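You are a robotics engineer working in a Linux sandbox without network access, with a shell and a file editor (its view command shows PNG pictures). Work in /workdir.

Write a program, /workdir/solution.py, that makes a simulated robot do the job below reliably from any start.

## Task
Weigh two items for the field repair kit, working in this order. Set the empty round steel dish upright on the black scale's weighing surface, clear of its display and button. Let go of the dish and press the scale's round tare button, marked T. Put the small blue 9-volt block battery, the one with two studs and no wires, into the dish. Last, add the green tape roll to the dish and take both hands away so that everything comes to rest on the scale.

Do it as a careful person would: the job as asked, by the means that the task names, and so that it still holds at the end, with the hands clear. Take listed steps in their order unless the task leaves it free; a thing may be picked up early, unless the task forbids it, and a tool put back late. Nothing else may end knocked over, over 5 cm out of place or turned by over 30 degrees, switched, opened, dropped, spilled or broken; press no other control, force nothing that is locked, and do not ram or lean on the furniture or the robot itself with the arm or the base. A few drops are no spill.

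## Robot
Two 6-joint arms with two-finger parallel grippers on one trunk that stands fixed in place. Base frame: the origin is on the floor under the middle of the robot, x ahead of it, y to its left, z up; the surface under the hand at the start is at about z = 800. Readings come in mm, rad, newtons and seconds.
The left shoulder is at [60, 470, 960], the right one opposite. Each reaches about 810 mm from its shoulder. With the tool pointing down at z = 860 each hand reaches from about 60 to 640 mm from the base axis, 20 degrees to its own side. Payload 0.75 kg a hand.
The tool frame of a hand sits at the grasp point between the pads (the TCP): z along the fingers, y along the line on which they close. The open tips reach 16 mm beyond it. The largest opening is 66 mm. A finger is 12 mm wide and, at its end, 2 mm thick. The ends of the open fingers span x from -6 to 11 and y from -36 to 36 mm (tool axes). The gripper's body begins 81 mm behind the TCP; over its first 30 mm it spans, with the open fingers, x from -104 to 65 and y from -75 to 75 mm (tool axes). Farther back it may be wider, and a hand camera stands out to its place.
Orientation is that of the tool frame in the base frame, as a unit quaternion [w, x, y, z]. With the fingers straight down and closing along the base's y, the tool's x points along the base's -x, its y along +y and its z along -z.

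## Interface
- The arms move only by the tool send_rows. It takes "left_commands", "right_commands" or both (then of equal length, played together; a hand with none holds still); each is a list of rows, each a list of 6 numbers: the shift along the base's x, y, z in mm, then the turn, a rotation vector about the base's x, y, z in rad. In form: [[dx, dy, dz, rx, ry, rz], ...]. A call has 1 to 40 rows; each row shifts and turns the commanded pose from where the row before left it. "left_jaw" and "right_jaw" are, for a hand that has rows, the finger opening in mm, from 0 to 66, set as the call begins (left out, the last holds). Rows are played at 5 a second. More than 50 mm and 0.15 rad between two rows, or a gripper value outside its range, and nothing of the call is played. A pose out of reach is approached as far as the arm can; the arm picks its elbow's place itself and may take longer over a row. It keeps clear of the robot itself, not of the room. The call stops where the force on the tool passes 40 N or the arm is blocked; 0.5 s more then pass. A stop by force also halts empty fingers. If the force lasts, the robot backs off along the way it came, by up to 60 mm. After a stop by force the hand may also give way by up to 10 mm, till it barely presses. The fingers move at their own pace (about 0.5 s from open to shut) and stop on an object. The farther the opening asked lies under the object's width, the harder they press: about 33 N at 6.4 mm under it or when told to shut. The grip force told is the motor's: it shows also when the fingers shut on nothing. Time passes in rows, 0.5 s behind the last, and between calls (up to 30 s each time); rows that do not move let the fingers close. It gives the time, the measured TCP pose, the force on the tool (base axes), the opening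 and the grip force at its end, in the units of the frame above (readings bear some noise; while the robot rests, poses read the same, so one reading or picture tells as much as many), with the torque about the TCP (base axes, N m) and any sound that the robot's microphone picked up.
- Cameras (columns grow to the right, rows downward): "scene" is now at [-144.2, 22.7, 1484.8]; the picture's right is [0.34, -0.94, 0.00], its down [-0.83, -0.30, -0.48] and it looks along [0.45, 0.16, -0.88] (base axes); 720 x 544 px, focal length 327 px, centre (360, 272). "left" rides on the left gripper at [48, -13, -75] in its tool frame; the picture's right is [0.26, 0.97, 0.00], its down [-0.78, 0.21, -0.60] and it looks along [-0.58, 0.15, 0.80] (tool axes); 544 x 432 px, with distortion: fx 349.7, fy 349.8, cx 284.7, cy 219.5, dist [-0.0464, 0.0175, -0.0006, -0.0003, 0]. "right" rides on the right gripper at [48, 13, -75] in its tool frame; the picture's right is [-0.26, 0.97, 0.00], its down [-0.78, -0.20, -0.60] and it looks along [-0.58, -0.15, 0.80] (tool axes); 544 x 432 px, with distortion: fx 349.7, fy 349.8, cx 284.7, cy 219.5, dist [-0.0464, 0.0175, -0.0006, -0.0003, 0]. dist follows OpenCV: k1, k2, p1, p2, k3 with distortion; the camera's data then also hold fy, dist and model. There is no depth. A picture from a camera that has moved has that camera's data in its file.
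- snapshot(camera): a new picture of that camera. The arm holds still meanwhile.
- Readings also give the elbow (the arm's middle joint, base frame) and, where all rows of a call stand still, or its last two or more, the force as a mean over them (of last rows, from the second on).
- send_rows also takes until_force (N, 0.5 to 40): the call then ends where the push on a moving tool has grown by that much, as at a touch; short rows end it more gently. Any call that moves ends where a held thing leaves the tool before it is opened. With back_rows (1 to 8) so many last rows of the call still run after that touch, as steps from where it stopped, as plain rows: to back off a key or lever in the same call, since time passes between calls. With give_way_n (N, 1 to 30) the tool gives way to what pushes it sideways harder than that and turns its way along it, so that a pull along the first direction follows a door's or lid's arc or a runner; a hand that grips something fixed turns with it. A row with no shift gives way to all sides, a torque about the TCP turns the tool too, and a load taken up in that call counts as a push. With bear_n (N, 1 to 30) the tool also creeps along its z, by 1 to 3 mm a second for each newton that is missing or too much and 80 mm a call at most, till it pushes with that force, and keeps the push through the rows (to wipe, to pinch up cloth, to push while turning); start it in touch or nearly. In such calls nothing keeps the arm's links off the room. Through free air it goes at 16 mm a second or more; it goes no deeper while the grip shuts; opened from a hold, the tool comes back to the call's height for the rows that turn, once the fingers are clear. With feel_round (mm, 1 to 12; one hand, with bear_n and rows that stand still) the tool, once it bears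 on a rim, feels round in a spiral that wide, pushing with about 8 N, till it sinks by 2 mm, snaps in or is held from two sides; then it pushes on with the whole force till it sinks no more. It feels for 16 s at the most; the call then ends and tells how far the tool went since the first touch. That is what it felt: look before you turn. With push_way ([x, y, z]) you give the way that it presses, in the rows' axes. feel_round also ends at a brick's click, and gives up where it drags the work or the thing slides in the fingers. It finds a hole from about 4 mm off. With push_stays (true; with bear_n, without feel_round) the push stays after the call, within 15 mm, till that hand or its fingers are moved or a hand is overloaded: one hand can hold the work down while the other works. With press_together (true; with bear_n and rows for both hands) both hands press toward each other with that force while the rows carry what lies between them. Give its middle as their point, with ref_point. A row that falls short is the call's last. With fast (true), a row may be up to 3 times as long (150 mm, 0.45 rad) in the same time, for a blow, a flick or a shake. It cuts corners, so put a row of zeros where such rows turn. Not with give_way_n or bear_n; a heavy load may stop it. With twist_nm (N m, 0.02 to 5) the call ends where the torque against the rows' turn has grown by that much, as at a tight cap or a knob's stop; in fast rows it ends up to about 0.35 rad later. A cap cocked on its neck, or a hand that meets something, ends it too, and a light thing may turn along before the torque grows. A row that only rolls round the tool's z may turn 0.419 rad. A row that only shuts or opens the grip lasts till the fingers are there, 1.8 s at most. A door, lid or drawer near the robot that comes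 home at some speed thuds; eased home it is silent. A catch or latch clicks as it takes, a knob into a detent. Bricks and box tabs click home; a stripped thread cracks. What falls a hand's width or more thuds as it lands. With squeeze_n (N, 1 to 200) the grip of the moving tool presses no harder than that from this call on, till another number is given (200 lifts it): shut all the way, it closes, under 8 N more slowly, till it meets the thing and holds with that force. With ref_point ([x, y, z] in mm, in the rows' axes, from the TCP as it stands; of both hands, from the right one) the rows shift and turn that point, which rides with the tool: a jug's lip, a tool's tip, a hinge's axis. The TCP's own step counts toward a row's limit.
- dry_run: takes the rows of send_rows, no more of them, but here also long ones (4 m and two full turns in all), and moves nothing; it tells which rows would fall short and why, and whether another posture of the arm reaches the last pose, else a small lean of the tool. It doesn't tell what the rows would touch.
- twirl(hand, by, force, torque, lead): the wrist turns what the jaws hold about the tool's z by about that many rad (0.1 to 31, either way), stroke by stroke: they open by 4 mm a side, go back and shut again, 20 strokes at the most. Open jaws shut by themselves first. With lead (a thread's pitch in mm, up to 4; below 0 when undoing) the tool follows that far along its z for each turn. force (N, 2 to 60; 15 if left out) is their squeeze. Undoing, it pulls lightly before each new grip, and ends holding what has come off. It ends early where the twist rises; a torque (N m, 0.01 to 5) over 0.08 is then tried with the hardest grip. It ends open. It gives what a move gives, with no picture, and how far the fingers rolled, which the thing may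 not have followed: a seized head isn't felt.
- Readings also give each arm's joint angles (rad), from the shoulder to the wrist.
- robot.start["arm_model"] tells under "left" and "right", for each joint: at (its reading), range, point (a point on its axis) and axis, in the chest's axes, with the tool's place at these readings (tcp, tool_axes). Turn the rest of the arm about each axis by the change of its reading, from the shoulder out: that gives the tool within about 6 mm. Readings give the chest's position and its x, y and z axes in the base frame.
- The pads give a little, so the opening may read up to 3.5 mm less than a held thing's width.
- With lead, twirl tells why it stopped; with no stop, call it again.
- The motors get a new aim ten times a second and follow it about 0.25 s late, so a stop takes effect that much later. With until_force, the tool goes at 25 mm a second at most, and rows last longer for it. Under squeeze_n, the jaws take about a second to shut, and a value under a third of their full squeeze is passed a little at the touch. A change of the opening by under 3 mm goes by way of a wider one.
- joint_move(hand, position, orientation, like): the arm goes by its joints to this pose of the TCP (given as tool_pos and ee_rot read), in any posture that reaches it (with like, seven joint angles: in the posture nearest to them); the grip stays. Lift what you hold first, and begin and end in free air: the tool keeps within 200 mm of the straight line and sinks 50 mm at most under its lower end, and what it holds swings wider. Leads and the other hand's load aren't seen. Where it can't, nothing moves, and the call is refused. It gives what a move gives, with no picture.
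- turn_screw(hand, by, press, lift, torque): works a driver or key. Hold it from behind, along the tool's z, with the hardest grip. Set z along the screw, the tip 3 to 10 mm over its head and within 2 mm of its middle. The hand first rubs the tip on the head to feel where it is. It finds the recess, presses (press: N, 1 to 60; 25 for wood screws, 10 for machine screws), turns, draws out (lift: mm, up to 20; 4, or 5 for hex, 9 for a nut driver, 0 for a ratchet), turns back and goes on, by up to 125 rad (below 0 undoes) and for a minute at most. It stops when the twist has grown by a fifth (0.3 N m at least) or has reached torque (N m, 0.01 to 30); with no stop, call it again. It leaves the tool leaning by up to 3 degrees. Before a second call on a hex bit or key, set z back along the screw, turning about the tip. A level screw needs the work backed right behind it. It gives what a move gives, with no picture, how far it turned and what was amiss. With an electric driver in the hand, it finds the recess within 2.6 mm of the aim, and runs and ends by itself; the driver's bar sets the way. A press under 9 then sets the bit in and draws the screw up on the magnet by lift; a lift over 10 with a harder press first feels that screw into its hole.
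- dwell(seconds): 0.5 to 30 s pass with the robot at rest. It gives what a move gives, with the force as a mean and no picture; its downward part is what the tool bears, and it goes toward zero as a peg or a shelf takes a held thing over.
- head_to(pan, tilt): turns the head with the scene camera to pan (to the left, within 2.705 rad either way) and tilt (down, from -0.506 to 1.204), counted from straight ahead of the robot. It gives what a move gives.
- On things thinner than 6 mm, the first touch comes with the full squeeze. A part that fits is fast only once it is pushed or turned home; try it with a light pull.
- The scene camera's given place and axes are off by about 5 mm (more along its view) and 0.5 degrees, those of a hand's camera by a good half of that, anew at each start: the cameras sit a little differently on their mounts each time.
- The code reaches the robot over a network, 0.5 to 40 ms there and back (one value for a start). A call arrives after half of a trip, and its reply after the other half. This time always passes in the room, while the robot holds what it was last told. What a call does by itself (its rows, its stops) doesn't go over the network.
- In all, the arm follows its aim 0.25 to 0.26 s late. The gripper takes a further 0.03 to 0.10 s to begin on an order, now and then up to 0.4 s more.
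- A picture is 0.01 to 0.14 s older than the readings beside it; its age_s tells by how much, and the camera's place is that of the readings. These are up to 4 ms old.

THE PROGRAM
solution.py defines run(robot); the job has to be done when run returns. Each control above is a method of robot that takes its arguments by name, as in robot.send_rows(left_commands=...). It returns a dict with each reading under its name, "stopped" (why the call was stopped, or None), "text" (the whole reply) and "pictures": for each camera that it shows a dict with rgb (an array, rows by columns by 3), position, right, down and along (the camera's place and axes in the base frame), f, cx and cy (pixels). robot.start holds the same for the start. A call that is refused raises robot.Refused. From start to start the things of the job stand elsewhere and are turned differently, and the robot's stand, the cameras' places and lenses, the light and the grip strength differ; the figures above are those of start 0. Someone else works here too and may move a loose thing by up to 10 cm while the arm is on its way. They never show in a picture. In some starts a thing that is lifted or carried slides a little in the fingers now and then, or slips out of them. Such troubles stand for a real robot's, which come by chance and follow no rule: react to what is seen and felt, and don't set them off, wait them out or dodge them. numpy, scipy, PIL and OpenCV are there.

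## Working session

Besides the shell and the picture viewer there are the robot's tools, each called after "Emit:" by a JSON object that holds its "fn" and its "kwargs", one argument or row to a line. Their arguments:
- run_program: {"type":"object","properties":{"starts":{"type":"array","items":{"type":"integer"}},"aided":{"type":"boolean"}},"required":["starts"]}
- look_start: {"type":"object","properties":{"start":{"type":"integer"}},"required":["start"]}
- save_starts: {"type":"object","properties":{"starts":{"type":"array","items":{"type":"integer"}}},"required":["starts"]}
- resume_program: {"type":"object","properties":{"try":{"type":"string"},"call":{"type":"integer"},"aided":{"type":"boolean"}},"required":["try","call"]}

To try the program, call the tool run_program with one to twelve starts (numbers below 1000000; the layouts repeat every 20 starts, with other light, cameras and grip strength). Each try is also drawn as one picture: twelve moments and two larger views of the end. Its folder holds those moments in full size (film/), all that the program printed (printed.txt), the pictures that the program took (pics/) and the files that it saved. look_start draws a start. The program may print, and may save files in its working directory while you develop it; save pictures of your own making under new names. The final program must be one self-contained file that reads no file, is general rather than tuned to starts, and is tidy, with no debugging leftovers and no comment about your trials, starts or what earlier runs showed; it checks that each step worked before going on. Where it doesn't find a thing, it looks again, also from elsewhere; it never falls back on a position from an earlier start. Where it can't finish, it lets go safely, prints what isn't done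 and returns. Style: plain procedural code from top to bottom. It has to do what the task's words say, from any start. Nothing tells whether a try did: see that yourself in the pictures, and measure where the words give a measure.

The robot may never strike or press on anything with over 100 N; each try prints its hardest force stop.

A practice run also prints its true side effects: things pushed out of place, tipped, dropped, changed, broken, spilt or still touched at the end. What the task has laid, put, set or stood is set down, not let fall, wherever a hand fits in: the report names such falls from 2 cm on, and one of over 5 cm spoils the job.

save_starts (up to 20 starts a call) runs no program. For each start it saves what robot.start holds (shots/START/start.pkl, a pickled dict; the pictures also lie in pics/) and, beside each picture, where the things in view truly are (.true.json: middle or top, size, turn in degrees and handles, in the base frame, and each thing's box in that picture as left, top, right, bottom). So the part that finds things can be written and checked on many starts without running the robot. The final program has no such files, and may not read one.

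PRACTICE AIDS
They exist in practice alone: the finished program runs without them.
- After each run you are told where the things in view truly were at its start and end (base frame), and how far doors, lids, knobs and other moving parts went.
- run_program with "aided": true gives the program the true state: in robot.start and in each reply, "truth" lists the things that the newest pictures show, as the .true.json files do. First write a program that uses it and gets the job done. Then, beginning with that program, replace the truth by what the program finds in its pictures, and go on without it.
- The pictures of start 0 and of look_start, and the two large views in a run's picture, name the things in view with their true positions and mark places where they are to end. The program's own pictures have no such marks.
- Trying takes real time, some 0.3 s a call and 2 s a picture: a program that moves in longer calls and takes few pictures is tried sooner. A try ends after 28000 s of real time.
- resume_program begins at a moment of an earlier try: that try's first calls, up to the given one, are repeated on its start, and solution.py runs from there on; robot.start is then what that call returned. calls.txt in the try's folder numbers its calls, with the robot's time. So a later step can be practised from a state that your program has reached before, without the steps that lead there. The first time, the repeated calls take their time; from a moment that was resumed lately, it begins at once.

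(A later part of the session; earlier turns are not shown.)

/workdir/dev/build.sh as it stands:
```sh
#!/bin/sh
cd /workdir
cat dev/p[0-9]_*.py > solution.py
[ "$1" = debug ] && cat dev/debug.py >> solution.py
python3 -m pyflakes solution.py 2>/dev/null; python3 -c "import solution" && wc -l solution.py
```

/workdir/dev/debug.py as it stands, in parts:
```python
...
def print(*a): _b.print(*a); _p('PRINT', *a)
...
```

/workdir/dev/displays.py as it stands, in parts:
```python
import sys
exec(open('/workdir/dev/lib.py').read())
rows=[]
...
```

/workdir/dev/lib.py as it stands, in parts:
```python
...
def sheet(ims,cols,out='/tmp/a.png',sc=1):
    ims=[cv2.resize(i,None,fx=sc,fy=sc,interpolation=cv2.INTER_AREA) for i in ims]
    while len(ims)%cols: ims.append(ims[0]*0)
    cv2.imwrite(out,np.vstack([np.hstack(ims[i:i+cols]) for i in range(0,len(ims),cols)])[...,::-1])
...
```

View /tmp/a.png

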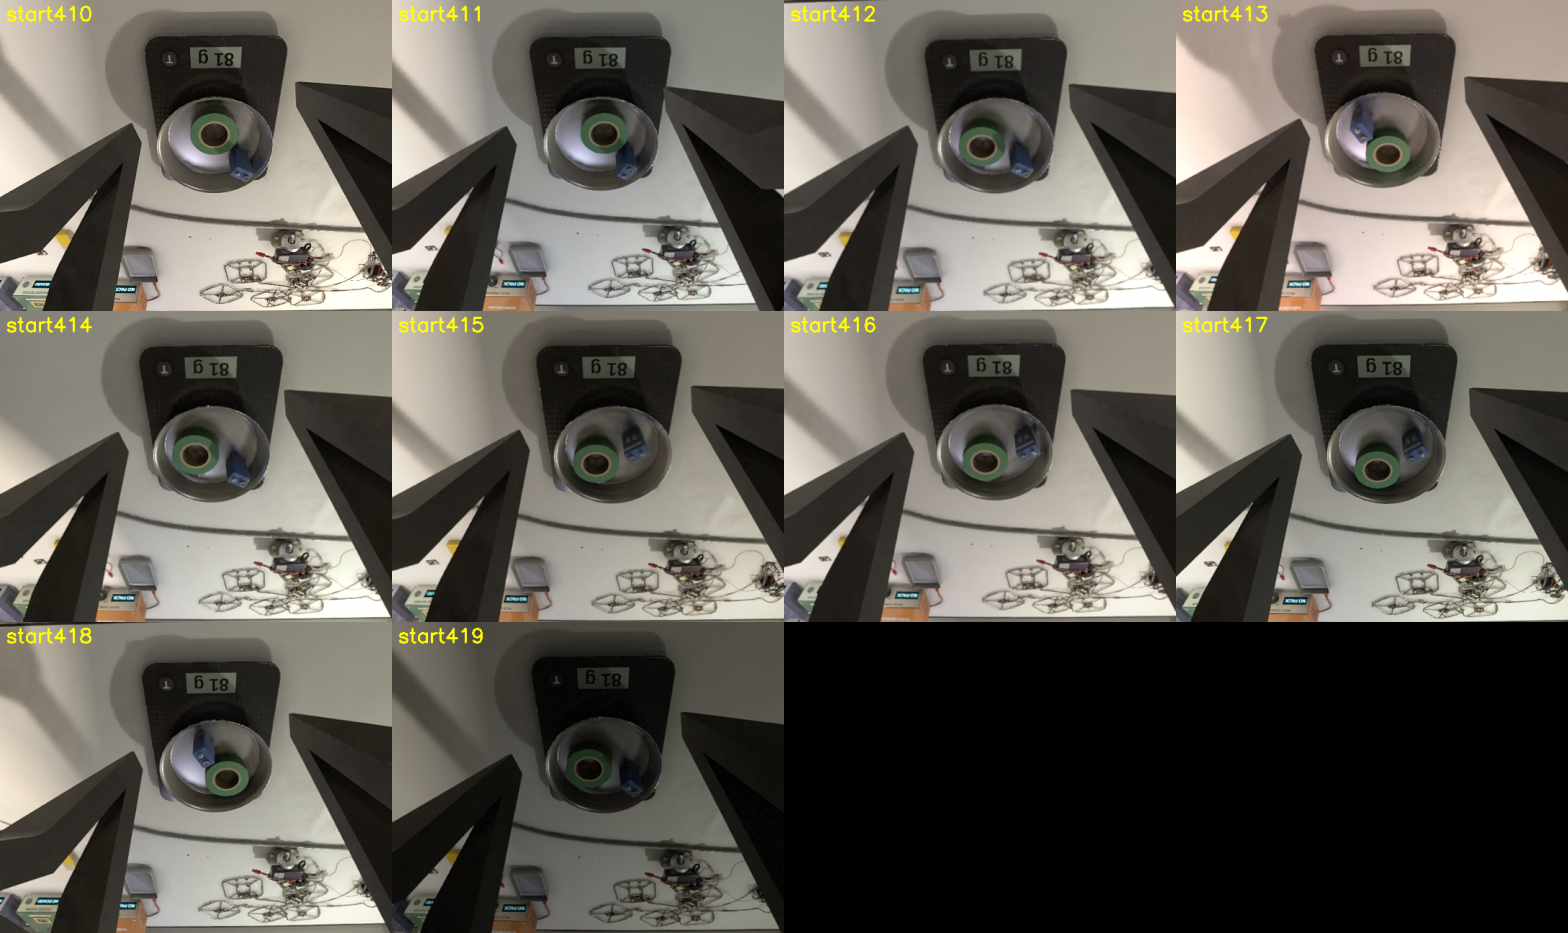

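View /workdir/runs/029_start415/film.png

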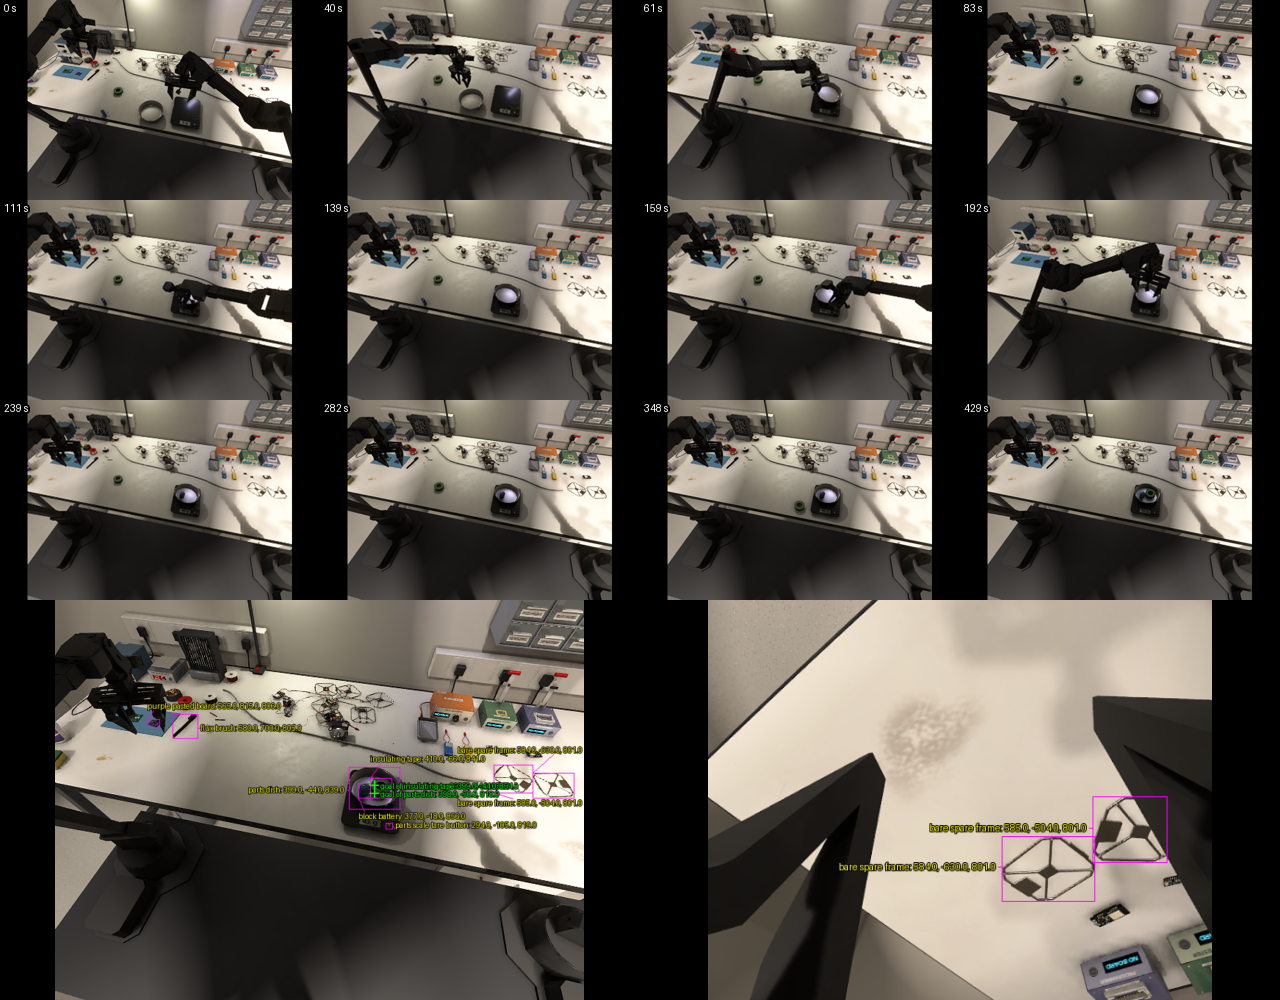

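```bash
cd /workdir; cat > /tmp/retry.py <<'EOF'
exec(open('/workdir/dev/lib.py').read())
rows=[]
for d in ['028_start401','028_start404','028_start408','029_start411']:
    fs=sorted(glob.glob(f'/workdir/runs/{d}/pics/*.png'),key=lambda f:int(f.split('/')[-1].split('_')[0]))
    names=[f.split('/')[-1] for f in fs]
    print(d,names[:14])
    sc=[i for i,f in enumerate(fs) if 'scene' in f and not f.split('/')[-1].startswith('000')]
    for i in (sc[0], sc[1]):
        im=cv2.imread(fs[i])[...,::-1][130:400,180:560].copy(); im=(255*(im/255.)**.7).astype(np.uint8)
        cv2.putText(im,d[-3:]+' '+names[i],(4,18),0,.55,(255,255,0),2); rows.append(im)
sheet(rows,4,sc=1.0)
EOF
python3 /tmp/retry.py; sed -n 1,32p runs/028_start401/calls.txt | cut -c1-150
```

```text
028_start401 ['000_scene.png', '000_left.png', '000_right.png', '002_left.png', '005_right.png', '007_scene.png', '010_right.png', '012_right.png', '018_right.png', '026_scene.png', '029_right.png', '031_right.png', '037_right.png', '049_right.png']
028_start404 ['000_scene.png', '000_left.png', '000_right.png', '002_left.png', '005_right.png', '007_scene.png', '010_right.png', '012_right.png', '022_right.png', '029_scene.png', '032_right.png', '034_right.png', '040_right.png', '058_right.png']
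028_start408 ['000_scene.png', '000_left.png', '000_right.png', '002_left.png', '005_right.png', '007_scene.png', '010_left.png', '012_left.png', '018_left.png', '026_scene.png', '029_left.png', '031_left.png', '037_left.png', '053_left.png']
029_start411 ['000_scene.png', '000_left.png', '000_right.png', '002_left.png', '005_right.png', '007_scene.png', '010_right.png', '012_right.png', '022_right.png', '042_right.png', '046_right.png', '059_scene.png', '062_right.png', '065_right.png']
1 2.4 s send_rows
2 2.5 s snapshot
3 6.2 s send_rows
4 6.2 s snapshot
5 7.7 s head_to
6 7.7 s snapshot
7 25.3 s send_rows
8 25.3 s snapshot
9 29.8 s send_rows
10 29.8 s snapshot
11 33.3 s send_rows
12 34.9 s send_rows
13 35.6 s send_rows
14 36.5 s send_rows
15 36.6 s snapshot
16 37.8 s send_rows
17 38.6 s send_rows
18 42.4 s send_rows
19 43.9 s send_rows
20 44.9 s head_to
21 45.0 s snapshot
22 55.7 s send_rows
23 55.8 s snapshot
24 60.4 s send_rows
25 60.4 s snapshot
26 62.1 s send_rows
27 63.7 s send_rows
28 64.4 s send_rows
29 65.2 s send_rows
30 65.2 s snapshot
31 66.2 s send_rows
32 67.0 s send_rows
```

View /tmp/a.png

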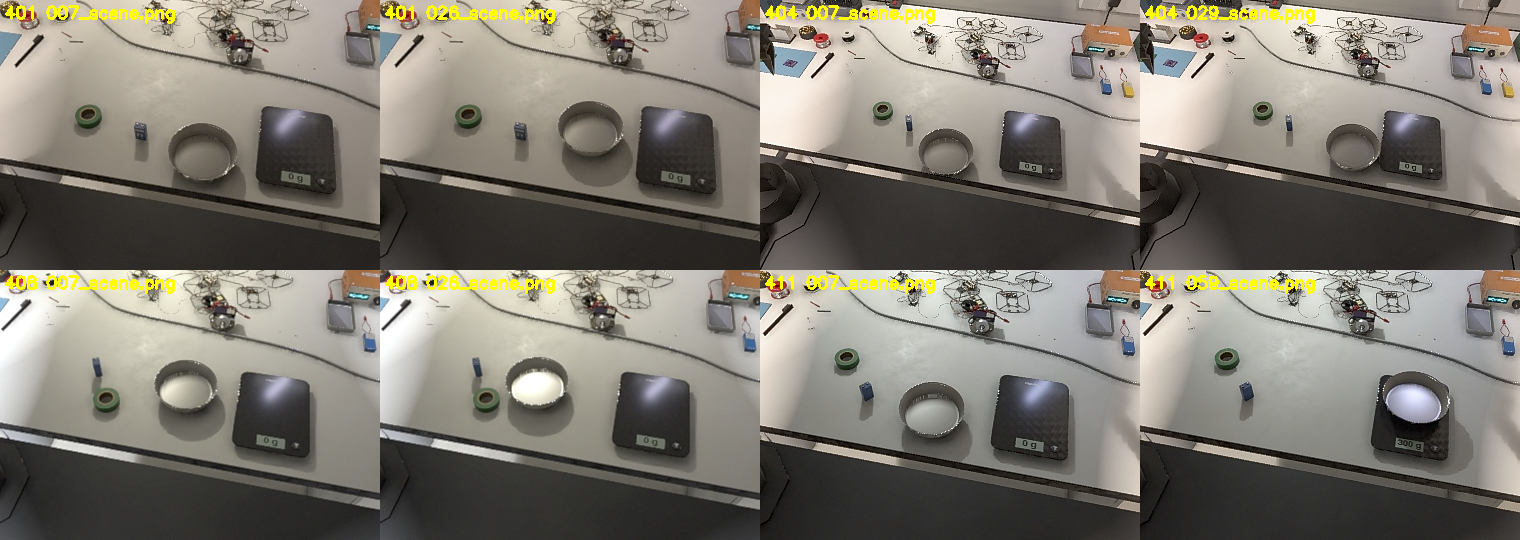

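```bash
cd /workdir; cat > /tmp/retry2.py <<'EOF'
exec(open('/workdir/dev/lib.py').read())
rows=[]
d='029_start411'
fs=sorted(glob.glob(f'/workdir/runs/{d}/pics/*.png'),key=lambda f:int(f.split('/')[-1].split('_')[0]))
print([f.split('/')[-1][:-4] for f in fs])
for f in fs[11:47]:
    im=cv2.imread(f)[...,::-1]
    if 'scene' in f: im=im[130:400,200:540]
    im=cv2.resize(im,(544,432)).copy(); im=(255*(im/255.)**.7).astype(np.uint8)
    cv2.putText(im,f.split('/')[-1][:-4],(8,40),0,1.4,(255,255,0),3); rows.append(im)
sheet(rows,7,sc=.42)
EOF
python3 /tmp/retry2.py
```

```text
['000_scene', '000_left', '000_right', '002_left', '005_right', '007_scene', '010_right', '012_right', '022_right', '042_right', '046_right', '059_scene', '062_right', '065_right', '078_scene', '081_right', '085_left', '087_left', '093_left', '101_left', '107_left', '110_left', '112_left', '116_left', '120_left', '133_scene', '135_right', '139_left', '141_left', '148_left', '155_left', '159_left', '169_scene', '171_right', '174_right', '179_right', '194_right', '197_right', '211_scene', '213_right', '218_left', '221_left', '227_left', '235_left', '238_left', '241_left', '253_scene', '255_right', '257_right', '263_right', '279_right', '283_right', '295_scene', '297_right']
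```

View /tmp/a.png

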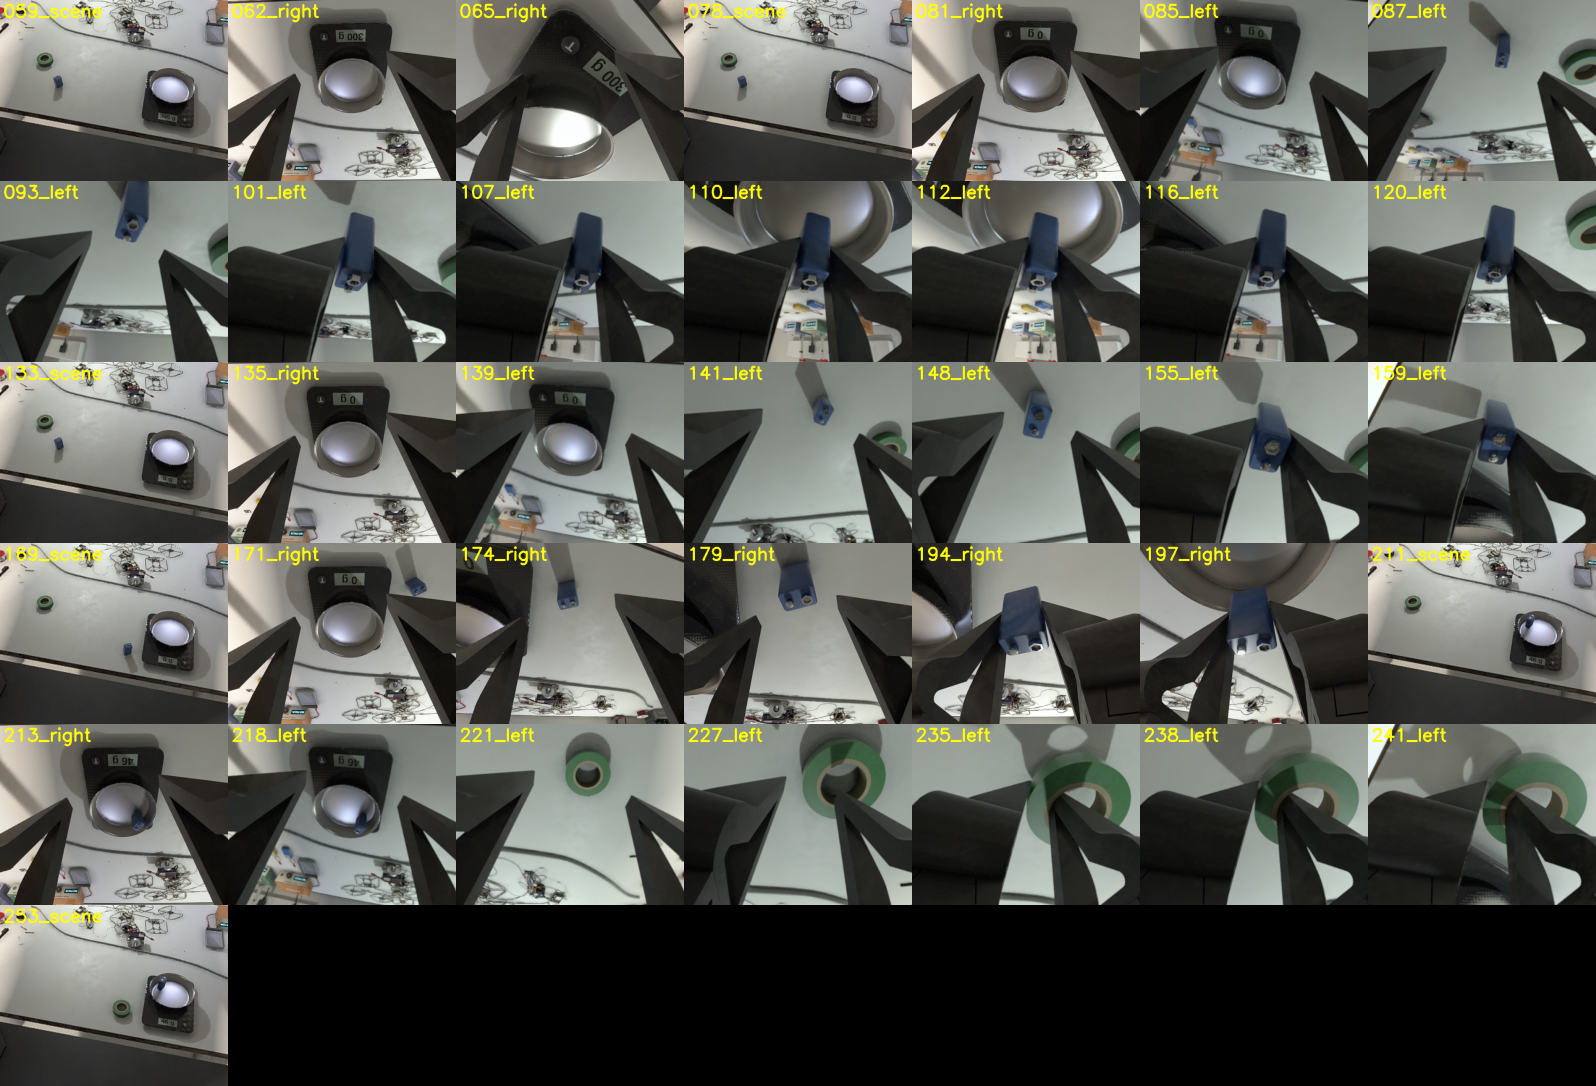

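```bash
cd /workdir; cat dev/debug.py; cat dev/lib.py; cat runs/029_start411/pics/112_left.json; ls runs/029_start411
```

```text
# ================= development hooks
import pickle, traceback, time as _time
np.set_printoptions(suppress=True, precision=1, linewidth=200)
_D = SimpleNamespace(n=0, log=[], rgb=None, truth=None, calls=0, job=None, last=None)
_NAMES = {'scale': 'parts scale', 'dish': 'parts dish', 'battery': 'block battery', 'tape': 'insulating tape'}
import builtins as _b
_F = open('debug.txt', 'w') if __name__ != 'solution' else None
def _p(*a): _b.print(*a, file=_F, flush=True)
def print(*a): _b.print(*a); _p('PRINT', *a)
class _Robot:
    def __init__(s, r): s.r = r; s.start = r.start; s.Refused = r.Refused
    def __getattr__(s, name):
        f = getattr(s.r, name)
        def g(**kw):
            out = f(**kw); _D.calls += 1
            if 'truth' in out: _D.truth = {t['name']: t for t in out['truth']}
            if name == 'snapshot': _D.rgb = out['pictures'][kw['camera']]['rgb']; _D.cam = kw['camera']; _D.piccall = _D.calls
            elif name == 'send_rows':
                h = 'left' if 'left_commands' in kw else 'right'; rows = np.array(kw[h + '_commands'])
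                ex = {k: v for k, v in kw.items() if 'commands' not in k}
                prev = _D.last or s.start
                _p(f"  #{_D.calls} t{out['time_s']:.1f} {h[0]} n{len(rows)} d{rows[:, :3].sum(0)} got{np.subtract(out[h + '_tool_pos'], prev[h + '_tool_pos'])} p{out[h + '_tool_pos']} F{out[h + '_force']} w{out[h + '_gripper_width']} g{out[h + '_grip_force']} {ex or ''} {out['stopped'] or ''}", [l for l in out['text'].split('\n') if 'sound' in l.lower() or 'heard' in l.lower()] or '')
            if name != 'snapshot': _D.last = out
            _D.log.append((_D.calls, name, kw, {k: v for k, v in out.items() if k != 'pictures'}))
            return out
        return g
_sight = sight
def sight(view, guesses, shifts, spread, *a, **k):
    seen = _sight(view, guesses, shifts, spread, *a, **k)
    if view.free.shape[1] < 700:
        _D.n += 1; tr = ''
        t = (_D.truth or {}).get(_NAMES[seen.kind])
        if t: tr = f" true {t['centre']} tilt {t['tilt']} err{seen.pose[0] - t['centre']}"
        _p(f"SEE {_D.n} #{_D.piccall} {_D.cam} {seen.kind} p{seen.pose[0]} d{seen.pose[0] - seen.guess.pose[0]} r{np.degrees(turn_of(seen.pose[1] @ seen.guess.pose[1].T))} half{seen.half} s{seen.score:.2f} q{seen.quality:.2f} v{seen.shown:.2f}{tr}")
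        im = _D.rgb.copy(); im[..., 2] = np.where(view.free > 0, im[..., 2], im[..., 2] // 2 + 50)
        for th, col in ((seen.guess, (255, 255, 0)), (seen, (255, 0, 0))):
            for u in project(view, trace(view, th).points):
                if abs(u).max() < 2000: cv2.circle(im, tuple(np.round(u).astype(int).tolist()), 1, col, -1)
        cv2.imwrite(f'see{_D.n:03d}_{seen.kind}.jpg', im[..., ::-1])
        _D.log.append((_D.piccall, 'sight', dict(cam=_D.cam, pose=view.pose, free=np.packbits(view.free), guesses=[vars(g) for g in guesses], shifts=shifts, spread=spread, a=a, k=k, n=_D.n), dict(pose=seen.pose, half=seen.half, truth=t)))
    return seen
def _announce(name):
    f = globals()[name]
    def g(job, *a, **k):
        _D.job = job
        _p(f'{name.upper()}', *[x if isinstance(x, (str, list, int, float)) else '.' for x in a])
        out = f(job, *a, **k)
        if name == 'look':
            arm = job.arms[a[0]]; _p('   arm shift', arm.shift, 'twist', np.degrees(arm.twist), 'mount', arm.mount[0], '%.2f' % arm.mount_quality)
        if name == 'survey':
            tr = lambda k: (_D.truth or {}).get(_NAMES[k])
            _p('   scene', *[f"{k[:2]}{t.pose[0].round().astype(int)}" + (f"e{(t.pose[0] - tr(k)['centre']).round().astype(int)}" if tr(k) else '') + ('' if t.half[2] == HALF[k][2] else 'lying') + f"s{_D.sc.get(k, 0):.2f}" for k, t in job.things.items()])
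        if name == 'next_step': _p('STEP', out, 't', job.reading['time_s'])
        if name == 'choose_way' and out.cost < np.inf: _p('WAY', a[0], out.hand, out.find_spots.__name__, f'c{out.cost:.1f} lean{np.degrees(np.linalg.norm(attitude(out.hand, out.tool)[0])):.0f}', out.spot[0].round())
        if name == 'let_go':
            t = (_D.truth or {})
        return out
    globals()[name] = g
for _n in ('survey', 'pick', 'put', 'carry', 'press_tare', 'view_scale', 'look', 'check_hold', 'check_dish', 'bring', 'next_step', 'choose_way', 'let_go', 'lay_flat'):
    if _n in globals(): _announce(_n)
_D.sc = {}
_ch = check_hold
def check_hold(job, hand):
    k = job.arms[hand].held; z = job.things[k].pose[0][2]; out = _ch(job, hand); t = (_D.truth or {}).get(_NAMES[k])
    _p(f"HOLD {k} #{_D.piccall} slide {job.things[k].pose[0][2] - z:.0f} true {t['centre'][2] - z if t else np.nan:.0f} tilt {t['tilt'] if t else ''}"); return out
_search = search
def search(view, things, kind):
    out = _search(view, things, kind); _D.sc[kind] = out.score if out else -1
    return out
_gc = digit_count
def digit_count(view, scale):
    out = _gc(view, scale); _p('GLYPHS', out); return out
_run = run
def run(robot):
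    t0 = _time.process_time()
    if 'truth' in robot.start: _D.truth = {t['name']: t for t in robot.start['truth']}
    try: _run(_Robot(robot))
    except Exception: print(traceback.format_exc())
    pickle.dump(_D.log, open('log.pkl', 'wb'))
    print(f'END calls {_D.calls} cpu {_time.process_time() - t0:.0f}')
import glob,pickle,json,sys
exec(''.join(open(f).read() for f in sorted(glob.glob('/workdir/dev/p[0-9]_*.py'))))
np.set_printoptions(suppress=True,precision=1,linewidth=200)
NAMES={'scale':'parts scale','dish':'parts dish','battery':'block battery','tape':'insulating tape'}
def true_things(T):
    if isinstance(T,list): T={t['name']:t for t in T}
    out={}
    for k,n in NAMES.items():
        if n not in T:
            if k=='scale' and 'parts scale pan' in T: out[k]=new_thing(k,(np.array(T['parts scale pan']['top'])-PAN,np.eye(3)))
            continue
        t=T[n]; p=np.array(t['centre'],float); p[2]=t['foot_top_z'][0]+HALF[k][2]
        out[k]=new_thing(k,(p,turn(UP*np.radians(t['yaw']+(90 if k=='scale' else 0)))))
    return out
def rot(q): return Rotation.from_quat([q[1],q[2],q[3],q[0]]).as_matrix()
def load(f):
    out=[]
    for k,a,r in pickle.load(open(f,'rb')):
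        if k=='start': T={t['name']:t for t in r['truth']}
        if k!='snap': last=r
        else: out.append((a,{**last,**r}))
    return true_things(T),out
def draw(im,view,thing,col=(255,0,0),s=1):
    for u in project(view,trace(view,thing).points):
        if abs(u).max()<2000: cv2.circle(im,tuple(np.round((u+.5)*s-.5).astype(int).tolist()),1,col,-1)
def sheet(ims,cols,out='/tmp/a.png',sc=1):
    ims=[cv2.resize(i,None,fx=sc,fy=sc,interpolation=cv2.INTER_AREA) for i in ims]
    while len(ims)%cols: ims.append(ims[0]*0)
    cv2.imwrite(out,np.vstack([np.hstack(ims[i:i+cols]) for i in range(0,len(ims),cols)])[...,::-1])
def sights(run,kinds=None,numbers=None):
    log=pickle.load(open(f'{run}/log.pkl','rb'))
    files=sorted((f for f in glob.glob(f'{run}/pics/*.png') if '/000_' not in f),key=lambda f:int(f.split('/')[-1].split('_')[0]))
    pic=dict(zip([c for c,n,a,r in log if n=='snapshot'],files))
    for c,name,a,r in log:
        if name!='sight' or (kinds and a['guesses'][0]['kind'] not in kinds) or (numbers and a['n'] not in numbers): continue
        rgb=cv2.imread(pic[c])[...,::-1].copy(); v=make_view({**json.load(open(pic[c][:-3]+'json')),'rgb':rgb})
        v.pose=a['pose']; v.free=np.unpackbits(a['free'])[:v.free.size].reshape(v.free.shape)
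        G=[SimpleNamespace(**g) for g in a['guesses']]
        yield SimpleNamespace(n=a['n'],rgb=rgb,view=v,guesses=G,args=a,seen=new_thing(G[0].kind,r['pose'],r['half']),truth=r['truth'],run=run)
def crop(S,th,size=400,img=None,gamma=.7):
    u=project(S.view,body(th)); m=u.mean(0); h=min(max(np.ptp(u,axis=0).max()*.7,40),270); c=size/2
    s=c/h; M=np.array([[s,0,c-s*m[0]],[0,s,c-s*m[1]]]); o=cv2.warpAffine(S.rgb if img is None else img,M,(size,size),flags=cv2.INTER_CUBIC)
    o=(255*(o/255.)**gamma).astype(np.uint8)
    for q in project(S.view,trace(S.view,th).points): cv2.circle(o,tuple(np.round((q-m)*s+c).astype(int).tolist()),1,(255,0,0),-1)
    cv2.putText(o,f"{S.run.split('/')[-1][:3]}:{S.n}",(3,14),0,.5,(255,255,0))
    return o
{"position": [333.7, -6.6, 969.2], "right": [0.7453, 0.6541, -0.1289], "down": [0.4218, -0.3131, 0.8509], "along": [0.5163, -0.6885, -0.5093], "f": 349.7, "cx": 284.7, "cy": 219.5, "fy": 349.8, "dist": [-0.0464, 0.0175, -0.0006, -0.0003, 0], "model": "radial", "age_s": 0.108}calls.txt
film
film.png
pics
printed.txt
solution.py
```

View /workdir/runs/029_start411/pics/112_left.png

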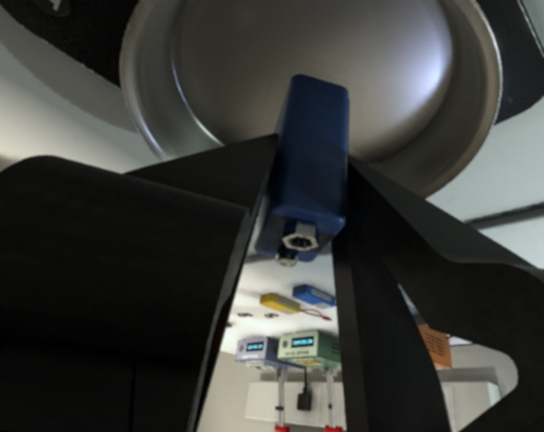

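```bash
cd /workdir; sh dev/build.sh debug; for f in runs/01[5-9]*/debug.txt runs/02[0-7]*/debug.txt; do grep -A1 "^CHECK_DISH" $f | grep "^SEE" | sed "s|^|${f:5:13} |" ; done | awk '{print}' | sed -E 's/half\[[^]]*\]//; s/r\[[^]]*\]//; s/true.*//' | awk '{s=$0; match(s,/ s-?[0-9.]+ q/); v=substr(s,RSTART+2,RLENGTH-4); print v, s}' | sort -n | head -24
```

```text
1260 solution.py
0.29 015_start5/de SEE 13 #84 right dish p[ 400.5 -133.3  838.5] d[11.7  1.3 -0. ]   s0.29 q0.58 v0.15 
0.30 024_start202/ SEE 29 #193 right dish p[ 451.7 -143.1  838.5] d[ 2.  -0.2  0. ]   s0.30 q0.96 v0.17 
0.35 021_start6/de SEE 42 #293 right dish p[469.3 -51.7 838.5] d[ 4.  -5.8 -0. ]   s0.35 q0.61 v0.20 
0.36 027_start342/ SEE 32 #232 right dish p[ 440.3 -144.3  838.5] d[ 1.3 -2.8  0. ]   s0.36 q0.93 v0.19 
0.37 019_start45/d SEE 31 #202 right dish p[ 391.6 -140.5  838.5] d[ 4.7 -1.   0. ]   s0.37 q0.92 v0.19
0.38 019_start78/d SEE 35 #216 right dish p[ 405.  -147.1  838.5] d[ 3.3 -1.7  0. ]   s0.38 q0.87 v0.16
0.39 019_start28/d SEE 34 #212 right dish p[ 398.  -104.3  838.5] d[ 5.3 -5.   0. ]   s0.39 q0.72 v0.21
0.41 019_start24/d SEE 29 #180 right dish p[ 392.3 -148.9  838.5] d[-3.3  0.5  0. ]   s0.41 q0.96 v0.19
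0.42 020_start78/d SEE 41 #260 right dish p[ 406.3 -148.7  838.5] d[ 6.3 -1.5  0. ]   s0.42 q0.88 v0.17 
0.43 027_start336/ SEE 25 #160 right dish p[457.8 -46.7 838.5] d[5.4 0.4 0. ]   s0.43 q0.79 v0.17 
0.44 021_start16/d SEE 35 #223 right dish p[461.1 -43.3 838.5] d[7.2 0.5 0. ]   s0.44 q1.00 v0.19 
0.45 019_start54/d SEE 28 #191 right dish p[403.3 -89.4 838.5] d[5.5 2.7 0. ]   s0.45 q0.86 v0.21
0.45 027_start316/ SEE 36 #216 right dish p[459.7 -34.  838.5] d[ 9.5  4.1 -0. ]   s0.45 q0.50 v0.23 
0.46 019_start28/d SEE 16 #122 right dish p[400.7 -94.2 838.5] d[7.7 5.5 0. ]   s0.46 q0.71 v0.24
0.46 021_start9/de SEE 38 #249 right dish p[406.7 -49.2 838.5] d[-1.6  1.4  0. ]   s0.46 q0.84 v0.18 
0.47 020_start28/d SEE 20 #148 right dish p[406.2 -97.8 838.5] d[7.7 0.1 0. ]   s0.47 q0.77 v0.23 
0.47 021_start0/de SEE 31 #216 right dish p[404.  -89.7 838.5] d[4.2 3.8 0. ]   s0.47 q0.52 v0.21 
0.47 021_start11/d SEE 20 #152 right dish p[408.2 -91.5 838.5] d[ 4.6  8.  -0. ]   s0.47 q0.64 v0.21 
0.47 022_start13/d SEE 36 #230 right dish p[ 398.9 -196.4  838.5] d[0.6 6.1 0. ]   s0.47 q0.84 v0.22 
0.48 019_start54/d SEE 16 #116 right dish p[402.7 -89.7 838.5] d[ 5.1  2.5 -0. ]   s0.48 q0.77 v0.26
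0.48 020_start28/d SEE 32 #219 right dish p[ 402.4 -103.8  838.5] d[ 3.6 -5.9  0. ]   s0.48 q0.68 v0.20 
0.48 020_start65/d SEE 34 #228 right dish p[ 405.6 -142.3  838.5] d[ 3.7 -1.8  0. ]   s0.48 q0.96 v0.20 
0.49 020_start43/d SEE 30 #193 right dish p[402.6 -46.7 838.5] d[-0.2  7.2 -0. ]   s0.49 q0.59 v0.21 
0.49 020_start66/d SEE 28 #194 right dish p[454.3 -50.3 838.5] d[ 6.   6.2 -0. ]   s0.49 q0.69 v0.21 
```

Emit:
{"fn": "run_program", "kwargs": {
  "starts": [411],
  "aided": true
}}

```text
start 411: the program ran to its end; ended at 312 s after 188 calls; force stops 0; side effects: none; picture: runs/030_start411/film.png
truly, at the start (base frame, mm): parts dish middle [334.0, 128.0, 821.0], turned -78.0 degrees; parts scale pan top [398.0, -100.0, 818.0], turned -90.0 degrees; parts scale tare button middle [294.0, -155.0, 819.0], slid to -0.0 (shut 0.0, open 2.0); block battery middle [361.0, 296.0, 824.0], turned 140.0 degrees; insulating tape middle [465.0, 388.0, 809.0], turned 101.0 degrees; parts scale middle [380.0, -100.0, 809.0], turned -90.0 degrees; red battery plug middle [658.0, -9.0, 846.0], turned 162.0 degrees; black pack lead middle [674.0, 47.0, 851.0]; red pack lead middle [675.0, 47.0, 852.0]; purple battery pack middle [669.0, 54.0, 843.0], turned -88.0 degrees; LED strip offcut middle [644.0, 88.0, 804.0]; axle carrier middle [676.0, 57.0, 823.0], turned -89.0 degrees; sleeved voltage regulator middle [695.0, 55.0, 840.0], turned -90.0 degrees; clear balance plug middle [666.0, 126.0, 848.0], turned -151.0 degrees
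truly, at the end (base frame, mm): parts dish middle [399.0, -98.0, 839.0], turned -151.0 degrees; parts scale pan top [398.0, -100.0, 818.0], turned -90.0 degrees; parts scale tare button middle [294.0, -155.0, 819.0], slid to -0.0 (shut 0.0, open 2.0); block battery middle [377.0, -73.0, 856.0], turned 120.0 degrees; insulating tape middle [411.0, -116.0, 841.0], turned 43.0 degrees; bare spare frame middle [585.0, -554.0, 801.0], turned -70.0 degrees; bare spare frame middle [584.0, -680.0, 801.0], turned -20.0 degrees; flux brush middle [580.0, 650.0, 805.0], turned -10.0 degrees; purple pasted board middle [565.0, 765.0, 806.0], turned -98.0 degrees; yellow spare pack middle [670.0, -415.0, 808.0], turned 0.0 degrees
truly, parts that move: parts scale tare button slides from 0 (shut) to 2 (open) mm: -0 at the start, -0 to 2 on the way, -0 at the end
END calls 188 cpu 88
```

```bash
cd /workdir; grep -A1 "^CHECK_DISH" runs/030*/debug.txt; grep "^WAY" runs/030*/debug.txt; grep -B8 "^CHECK_DISH" runs/030*/debug.txt | cut -c1-190 | head -12; echo; for f in runs/01[5-9]*/debug.txt runs/02[0-7]*/debug.txt; do grep -A1 "^CHECK_DISH" $f | grep "^SEE" | sed "s|^|${f:5:13} |" ; done | sed -E 's/half\[[^]]*\]//; s/r\[[^]]*\]//' > /tmp/cd.txt; wc -l /tmp/cd.txt; grep -c " left " /tmp/cd.txt; awk '{s=$0; match(s,/ q[0-9.]+ v/); v=substr(s,RSTART+2,RLENGTH-4); print v, s}' /tmp/cd.txt | sort -n | head -14 | cut -c1-200; echo; grep " left " /tmp/cd.txt | cut -c1-200
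```

```text
CHECK_DISH .
SEE 13 #94 left dish p[403.2 -92.1 838.5] d[4.2 3.7 0. ] r[ 0. -0. -0.] half[75. 75. 21.] s0.60 q0.97 v0.26 true [399.0, -98.0, 839.0] tilt 0 err[ 4.2  5.9 -0.5]
--
CHECK_DISH .
SEE 26 #175 right dish p[398.2 -97.1 838.5] d[-0.6 -1.3  0. ] r[-0.  0. -0.] half[75. 75. 21.] s0.51 q1.00 v0.24 true [399.0, -98.0, 839.0] tilt 0 err[-0.8  0.9 -0.5]
WAY dish right final_spots c0.9 lean18 [398. -97. 838.]
WAY battery left final_spots c5.1 lean18 [380. -63. 854.]
WAY tape left relay_spots c0.5 lean0 [302.  64. 810.]
WAY tape right final_spots c3.9 lean6 [ 410. -116.  841.]
  #89 t146.6 l n4 d[ 0.   0.  58.2] got[-1.8 -1.6 42. ] p[367.6, 115.6, 900.8] F[-1.2, 2.6, -9.9] w16.5 g32.9   
  #90 t147.5 l n2 d[ 1.8  1.6 16.2] got[ 2.1 -1.1 17.7] p[369.7, 114.5, 918.5] F[4.9, -8.0, -4.9] w16.5 g33.2   
CHECK_HOLD left
HOLD battery #91 slide 0 true 1 tilt 0
  #92 t150.7 l n12 d[   6.5 -180.3   -1.5] got[   7.2 -178.4    8.4] p[376.9, -63.9, 926.9] F[-13.7, 23.5, -3.4] w16.5 g33.2   
  #93 t151.4 l n1 d[-0.7 -1.9 -9.9] got[  0.6  -1.9 -10.3] p[377.5, -65.8, 916.6] F[-13.6, 24.9, -4.6] w16.5 g32.9   
CHECK_HOLD left
HOLD battery #94 slide 0 true -0 tilt 1
CHECK_DISH .
--
HOLD tape #169 slide 0 true -0 tilt 1
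  #170 t274.2 r n12 d[  87.9 -170.2    2. ] got[  87.7 -165.5   14. ] p[388.9, -109.2, 931.4] F[15.1, 16.2, 0.3] w13.0 g32.7   

58 /tmp/cd.txt
12
0.50 027_start316/ SEE 36 #216 right dish p[459.7 -34.  838.5] d[ 9.5  4.1 -0. ]   s0.45 q0.50 v0.23 true [451.0, -47.0, 839.0] tilt 0 err[ 8.7 13.  -0.5]
0.52 021_start0/de SEE 31 #216 right dish p[404.  -89.7 838.5] d[4.2 3.8 0. ]   s0.47 q0.52 v0.21 true [398.0, -102.0, 839.0] tilt 0 err[ 6.  12.3 -0.5]
0.58 015_start5/de SEE 13 #84 right dish p[ 400.5 -133.3  838.5] d[11.7  1.3 -0. ]   s0.29 q0.58 v0.15 true [397.0, -140.0, 839.0] tilt 0 err[ 3.5  6.7 -0.5]
0.59 020_start43/d SEE 30 #193 right dish p[402.6 -46.7 838.5] d[-0.2  7.2 -0. ]   s0.49 q0.59 v0.21 true [398.0, -51.0, 839.0] tilt 0 err[ 4.6  4.3 -0.5]
0.60 021_start9/de SEE 20 #151 left dish p[409.1 -49.1 838.5] d[0.2 1.2 0. ]   s0.63 q0.60 v0.34 true [399.0, -49.0, 839.0] tilt 0 err[10.1 -0.1 -0.5]
0.60 027_start359/ SEE 33 #229 right dish p[442.2 -97.9 838.5] d[ 4.3 -3.  -0. ]   s0.51 q0.60 v0.25 true [450.0, -98.0, 839.0] tilt 0 err[-7.8  0.1 -0.5]
0.61 021_start6/de SEE 42 #293 right dish p[469.3 -51.7 838.5] d[ 4.  -5.8 -0. ]   s0.35 q0.61 v0.20 true [454.0, -50.0, 839.0] tilt 0 err[15.3 -1.7 -0.5]
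0.64 021_start11/d SEE 20 #152 right dish p[408.2 -91.5 838.5] d[ 4.6  8.  -0. ]   s0.47 q0.64 v0.21 true [403.0, -98.0, 839.0] tilt 0 err[ 5.2  6.5 -0.5]
0.65 021_start6/de SEE 24 #183 right dish p[476.1 -35.1 838.5] d[10.3 10.   0. ]   s0.50 q0.65 v0.24 true [454.0, -50.0, 839.0] tilt 0 err[22.1 14.9 -0.5]
0.67 019_start78/d SEE 23 #150 right dish p[ 409.  -146.2  838.5] d[ 7.4 -0.4 -0. ]   s0.69 q0.67 v0.54
0.67 027_start336/ SEE 13 #92 left dish p[450.1 -45.3 838.5] d[-2.2  1.   0. ]   s0.60 q0.67 v0.33 true [451.0, -49.0, 839.0] tilt 0 err[-0.9  3.7 -0.5]
0.68 019_start22/d SEE 18 #121 right dish p[ 456.6 -143.8  838.5] d[ 2.2 -0.4  0. ]   s0.80 q0.68 v0.54
0.68 020_start28/d SEE 32 #219 right dish p[ 402.4 -103.8  838.5] d[ 3.6 -5.9  0. ]   s0.48 q0.68 v0.20 true [398.0, -103.0, 839.0] tilt 0 err[ 4.4 -0.8 -0.5]
0.68 027_start359/ SEE 20 #150 right dish p[446.7 -91.1 838.5] d[9.1 3.6 0. ]   s0.61 q0.68 v0.29 true [449.0, -98.0, 839.0] tilt 0 err[-2.3  6.9 -0.5]

019_start23/d SEE 14 #84 left dish p[400.8 -58.9 838.5] d[-2.7 -1.1 -0. ]   s0.61 q0.91 v0.31
019_start66/d SEE 13 #87 left dish p[447.3 -57.8 838.5] d[ 4.8 -0.4  0. ]   s0.61 q0.87 v0.33
020_start43/d SEE 18 #121 left dish p[400.1 -56.9 838.5] d[-2.6 -3.5  0. ]   s0.65 q0.90 v0.37 true [398.0, -51.0, 839.0] tilt 0 err[ 2.1 -5.9 -0.5]
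020_start56/d SEE 18 #132 left dish p[434.1 -55.6 838.5] d[-1.6 -3.4 -0. ]   s0.55 q0.87 v0.27 true [449.0, -52.0, 839.0] tilt 0 err[-14.9  -3.6  -0.5]
020_start66/d SEE 16 #118 left dish p[448.9 -59.3 838.5] d[ 0.7 -3.1  0. ]   s0.59 q0.87 v0.33 true [449.0, -53.0, 839.0] tilt 0 err[-0.1 -6.3 -0.5]
021_start16/d SEE 22 #148 left dish p[450.2 -44.3 838.5] d[-3.5 -0.7  0. ]   s0.64 q0.77 v0.34 true [452.0, -49.0, 839.0] tilt 0 err[-1.8  4.7 -0.5]
021_start3/de SEE 22 #158 left dish p[398.7 -43.3 838.5] d[-3.7 -5.1  0. ]   s0.60 q1.00 v0.30 true [399.0, -46.0, 839.0] tilt 0 err[-0.3  2.7 -0.5]
021_start9/de SEE 20 #151 left dish p[409.1 -49.1 838.5] d[0.2 1.2 0. ]   s0.63 q0.60 v0.34 true [399.0, -49.0, 839.0] tilt 0 err[10.1 -0.1 -0.5]
022_start15/d SEE 15 #107 left dish p[397.8 -42.  838.5] d[-0.6 -3.6  0. ]   s0.69 q0.84 v0.45 true [395.0, -47.0, 839.0] tilt 0 err[ 2.8  5.  -0.5]
022_start15/d SEE 23 #152 left dish p[397.  -34.4 838.5] d[-1.4  4.5  0. ]   s0.51 q0.81 v0.23 true [395.0, -47.0, 839.0] tilt 0 err[ 2.  12.6 -0.5]
027_start316/ SEE 19 #135 left dish p[446.9 -43.5 838.5] d[-2.9 -5.8  0. ]   s0.60 q0.95 v0.31 true [451.0, -47.0, 839.0] tilt 0 err[-4.1  3.5 -0.5]
027_start336/ SEE 13 #92 left dish p[450.1 -45.3 838.5] d[-2.2  1.   0. ]   s0.60 q0.67 v0.33 true [451.0, -49.0, 839.0] tilt 0 err[-0.9  3.7 -0.5]
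```

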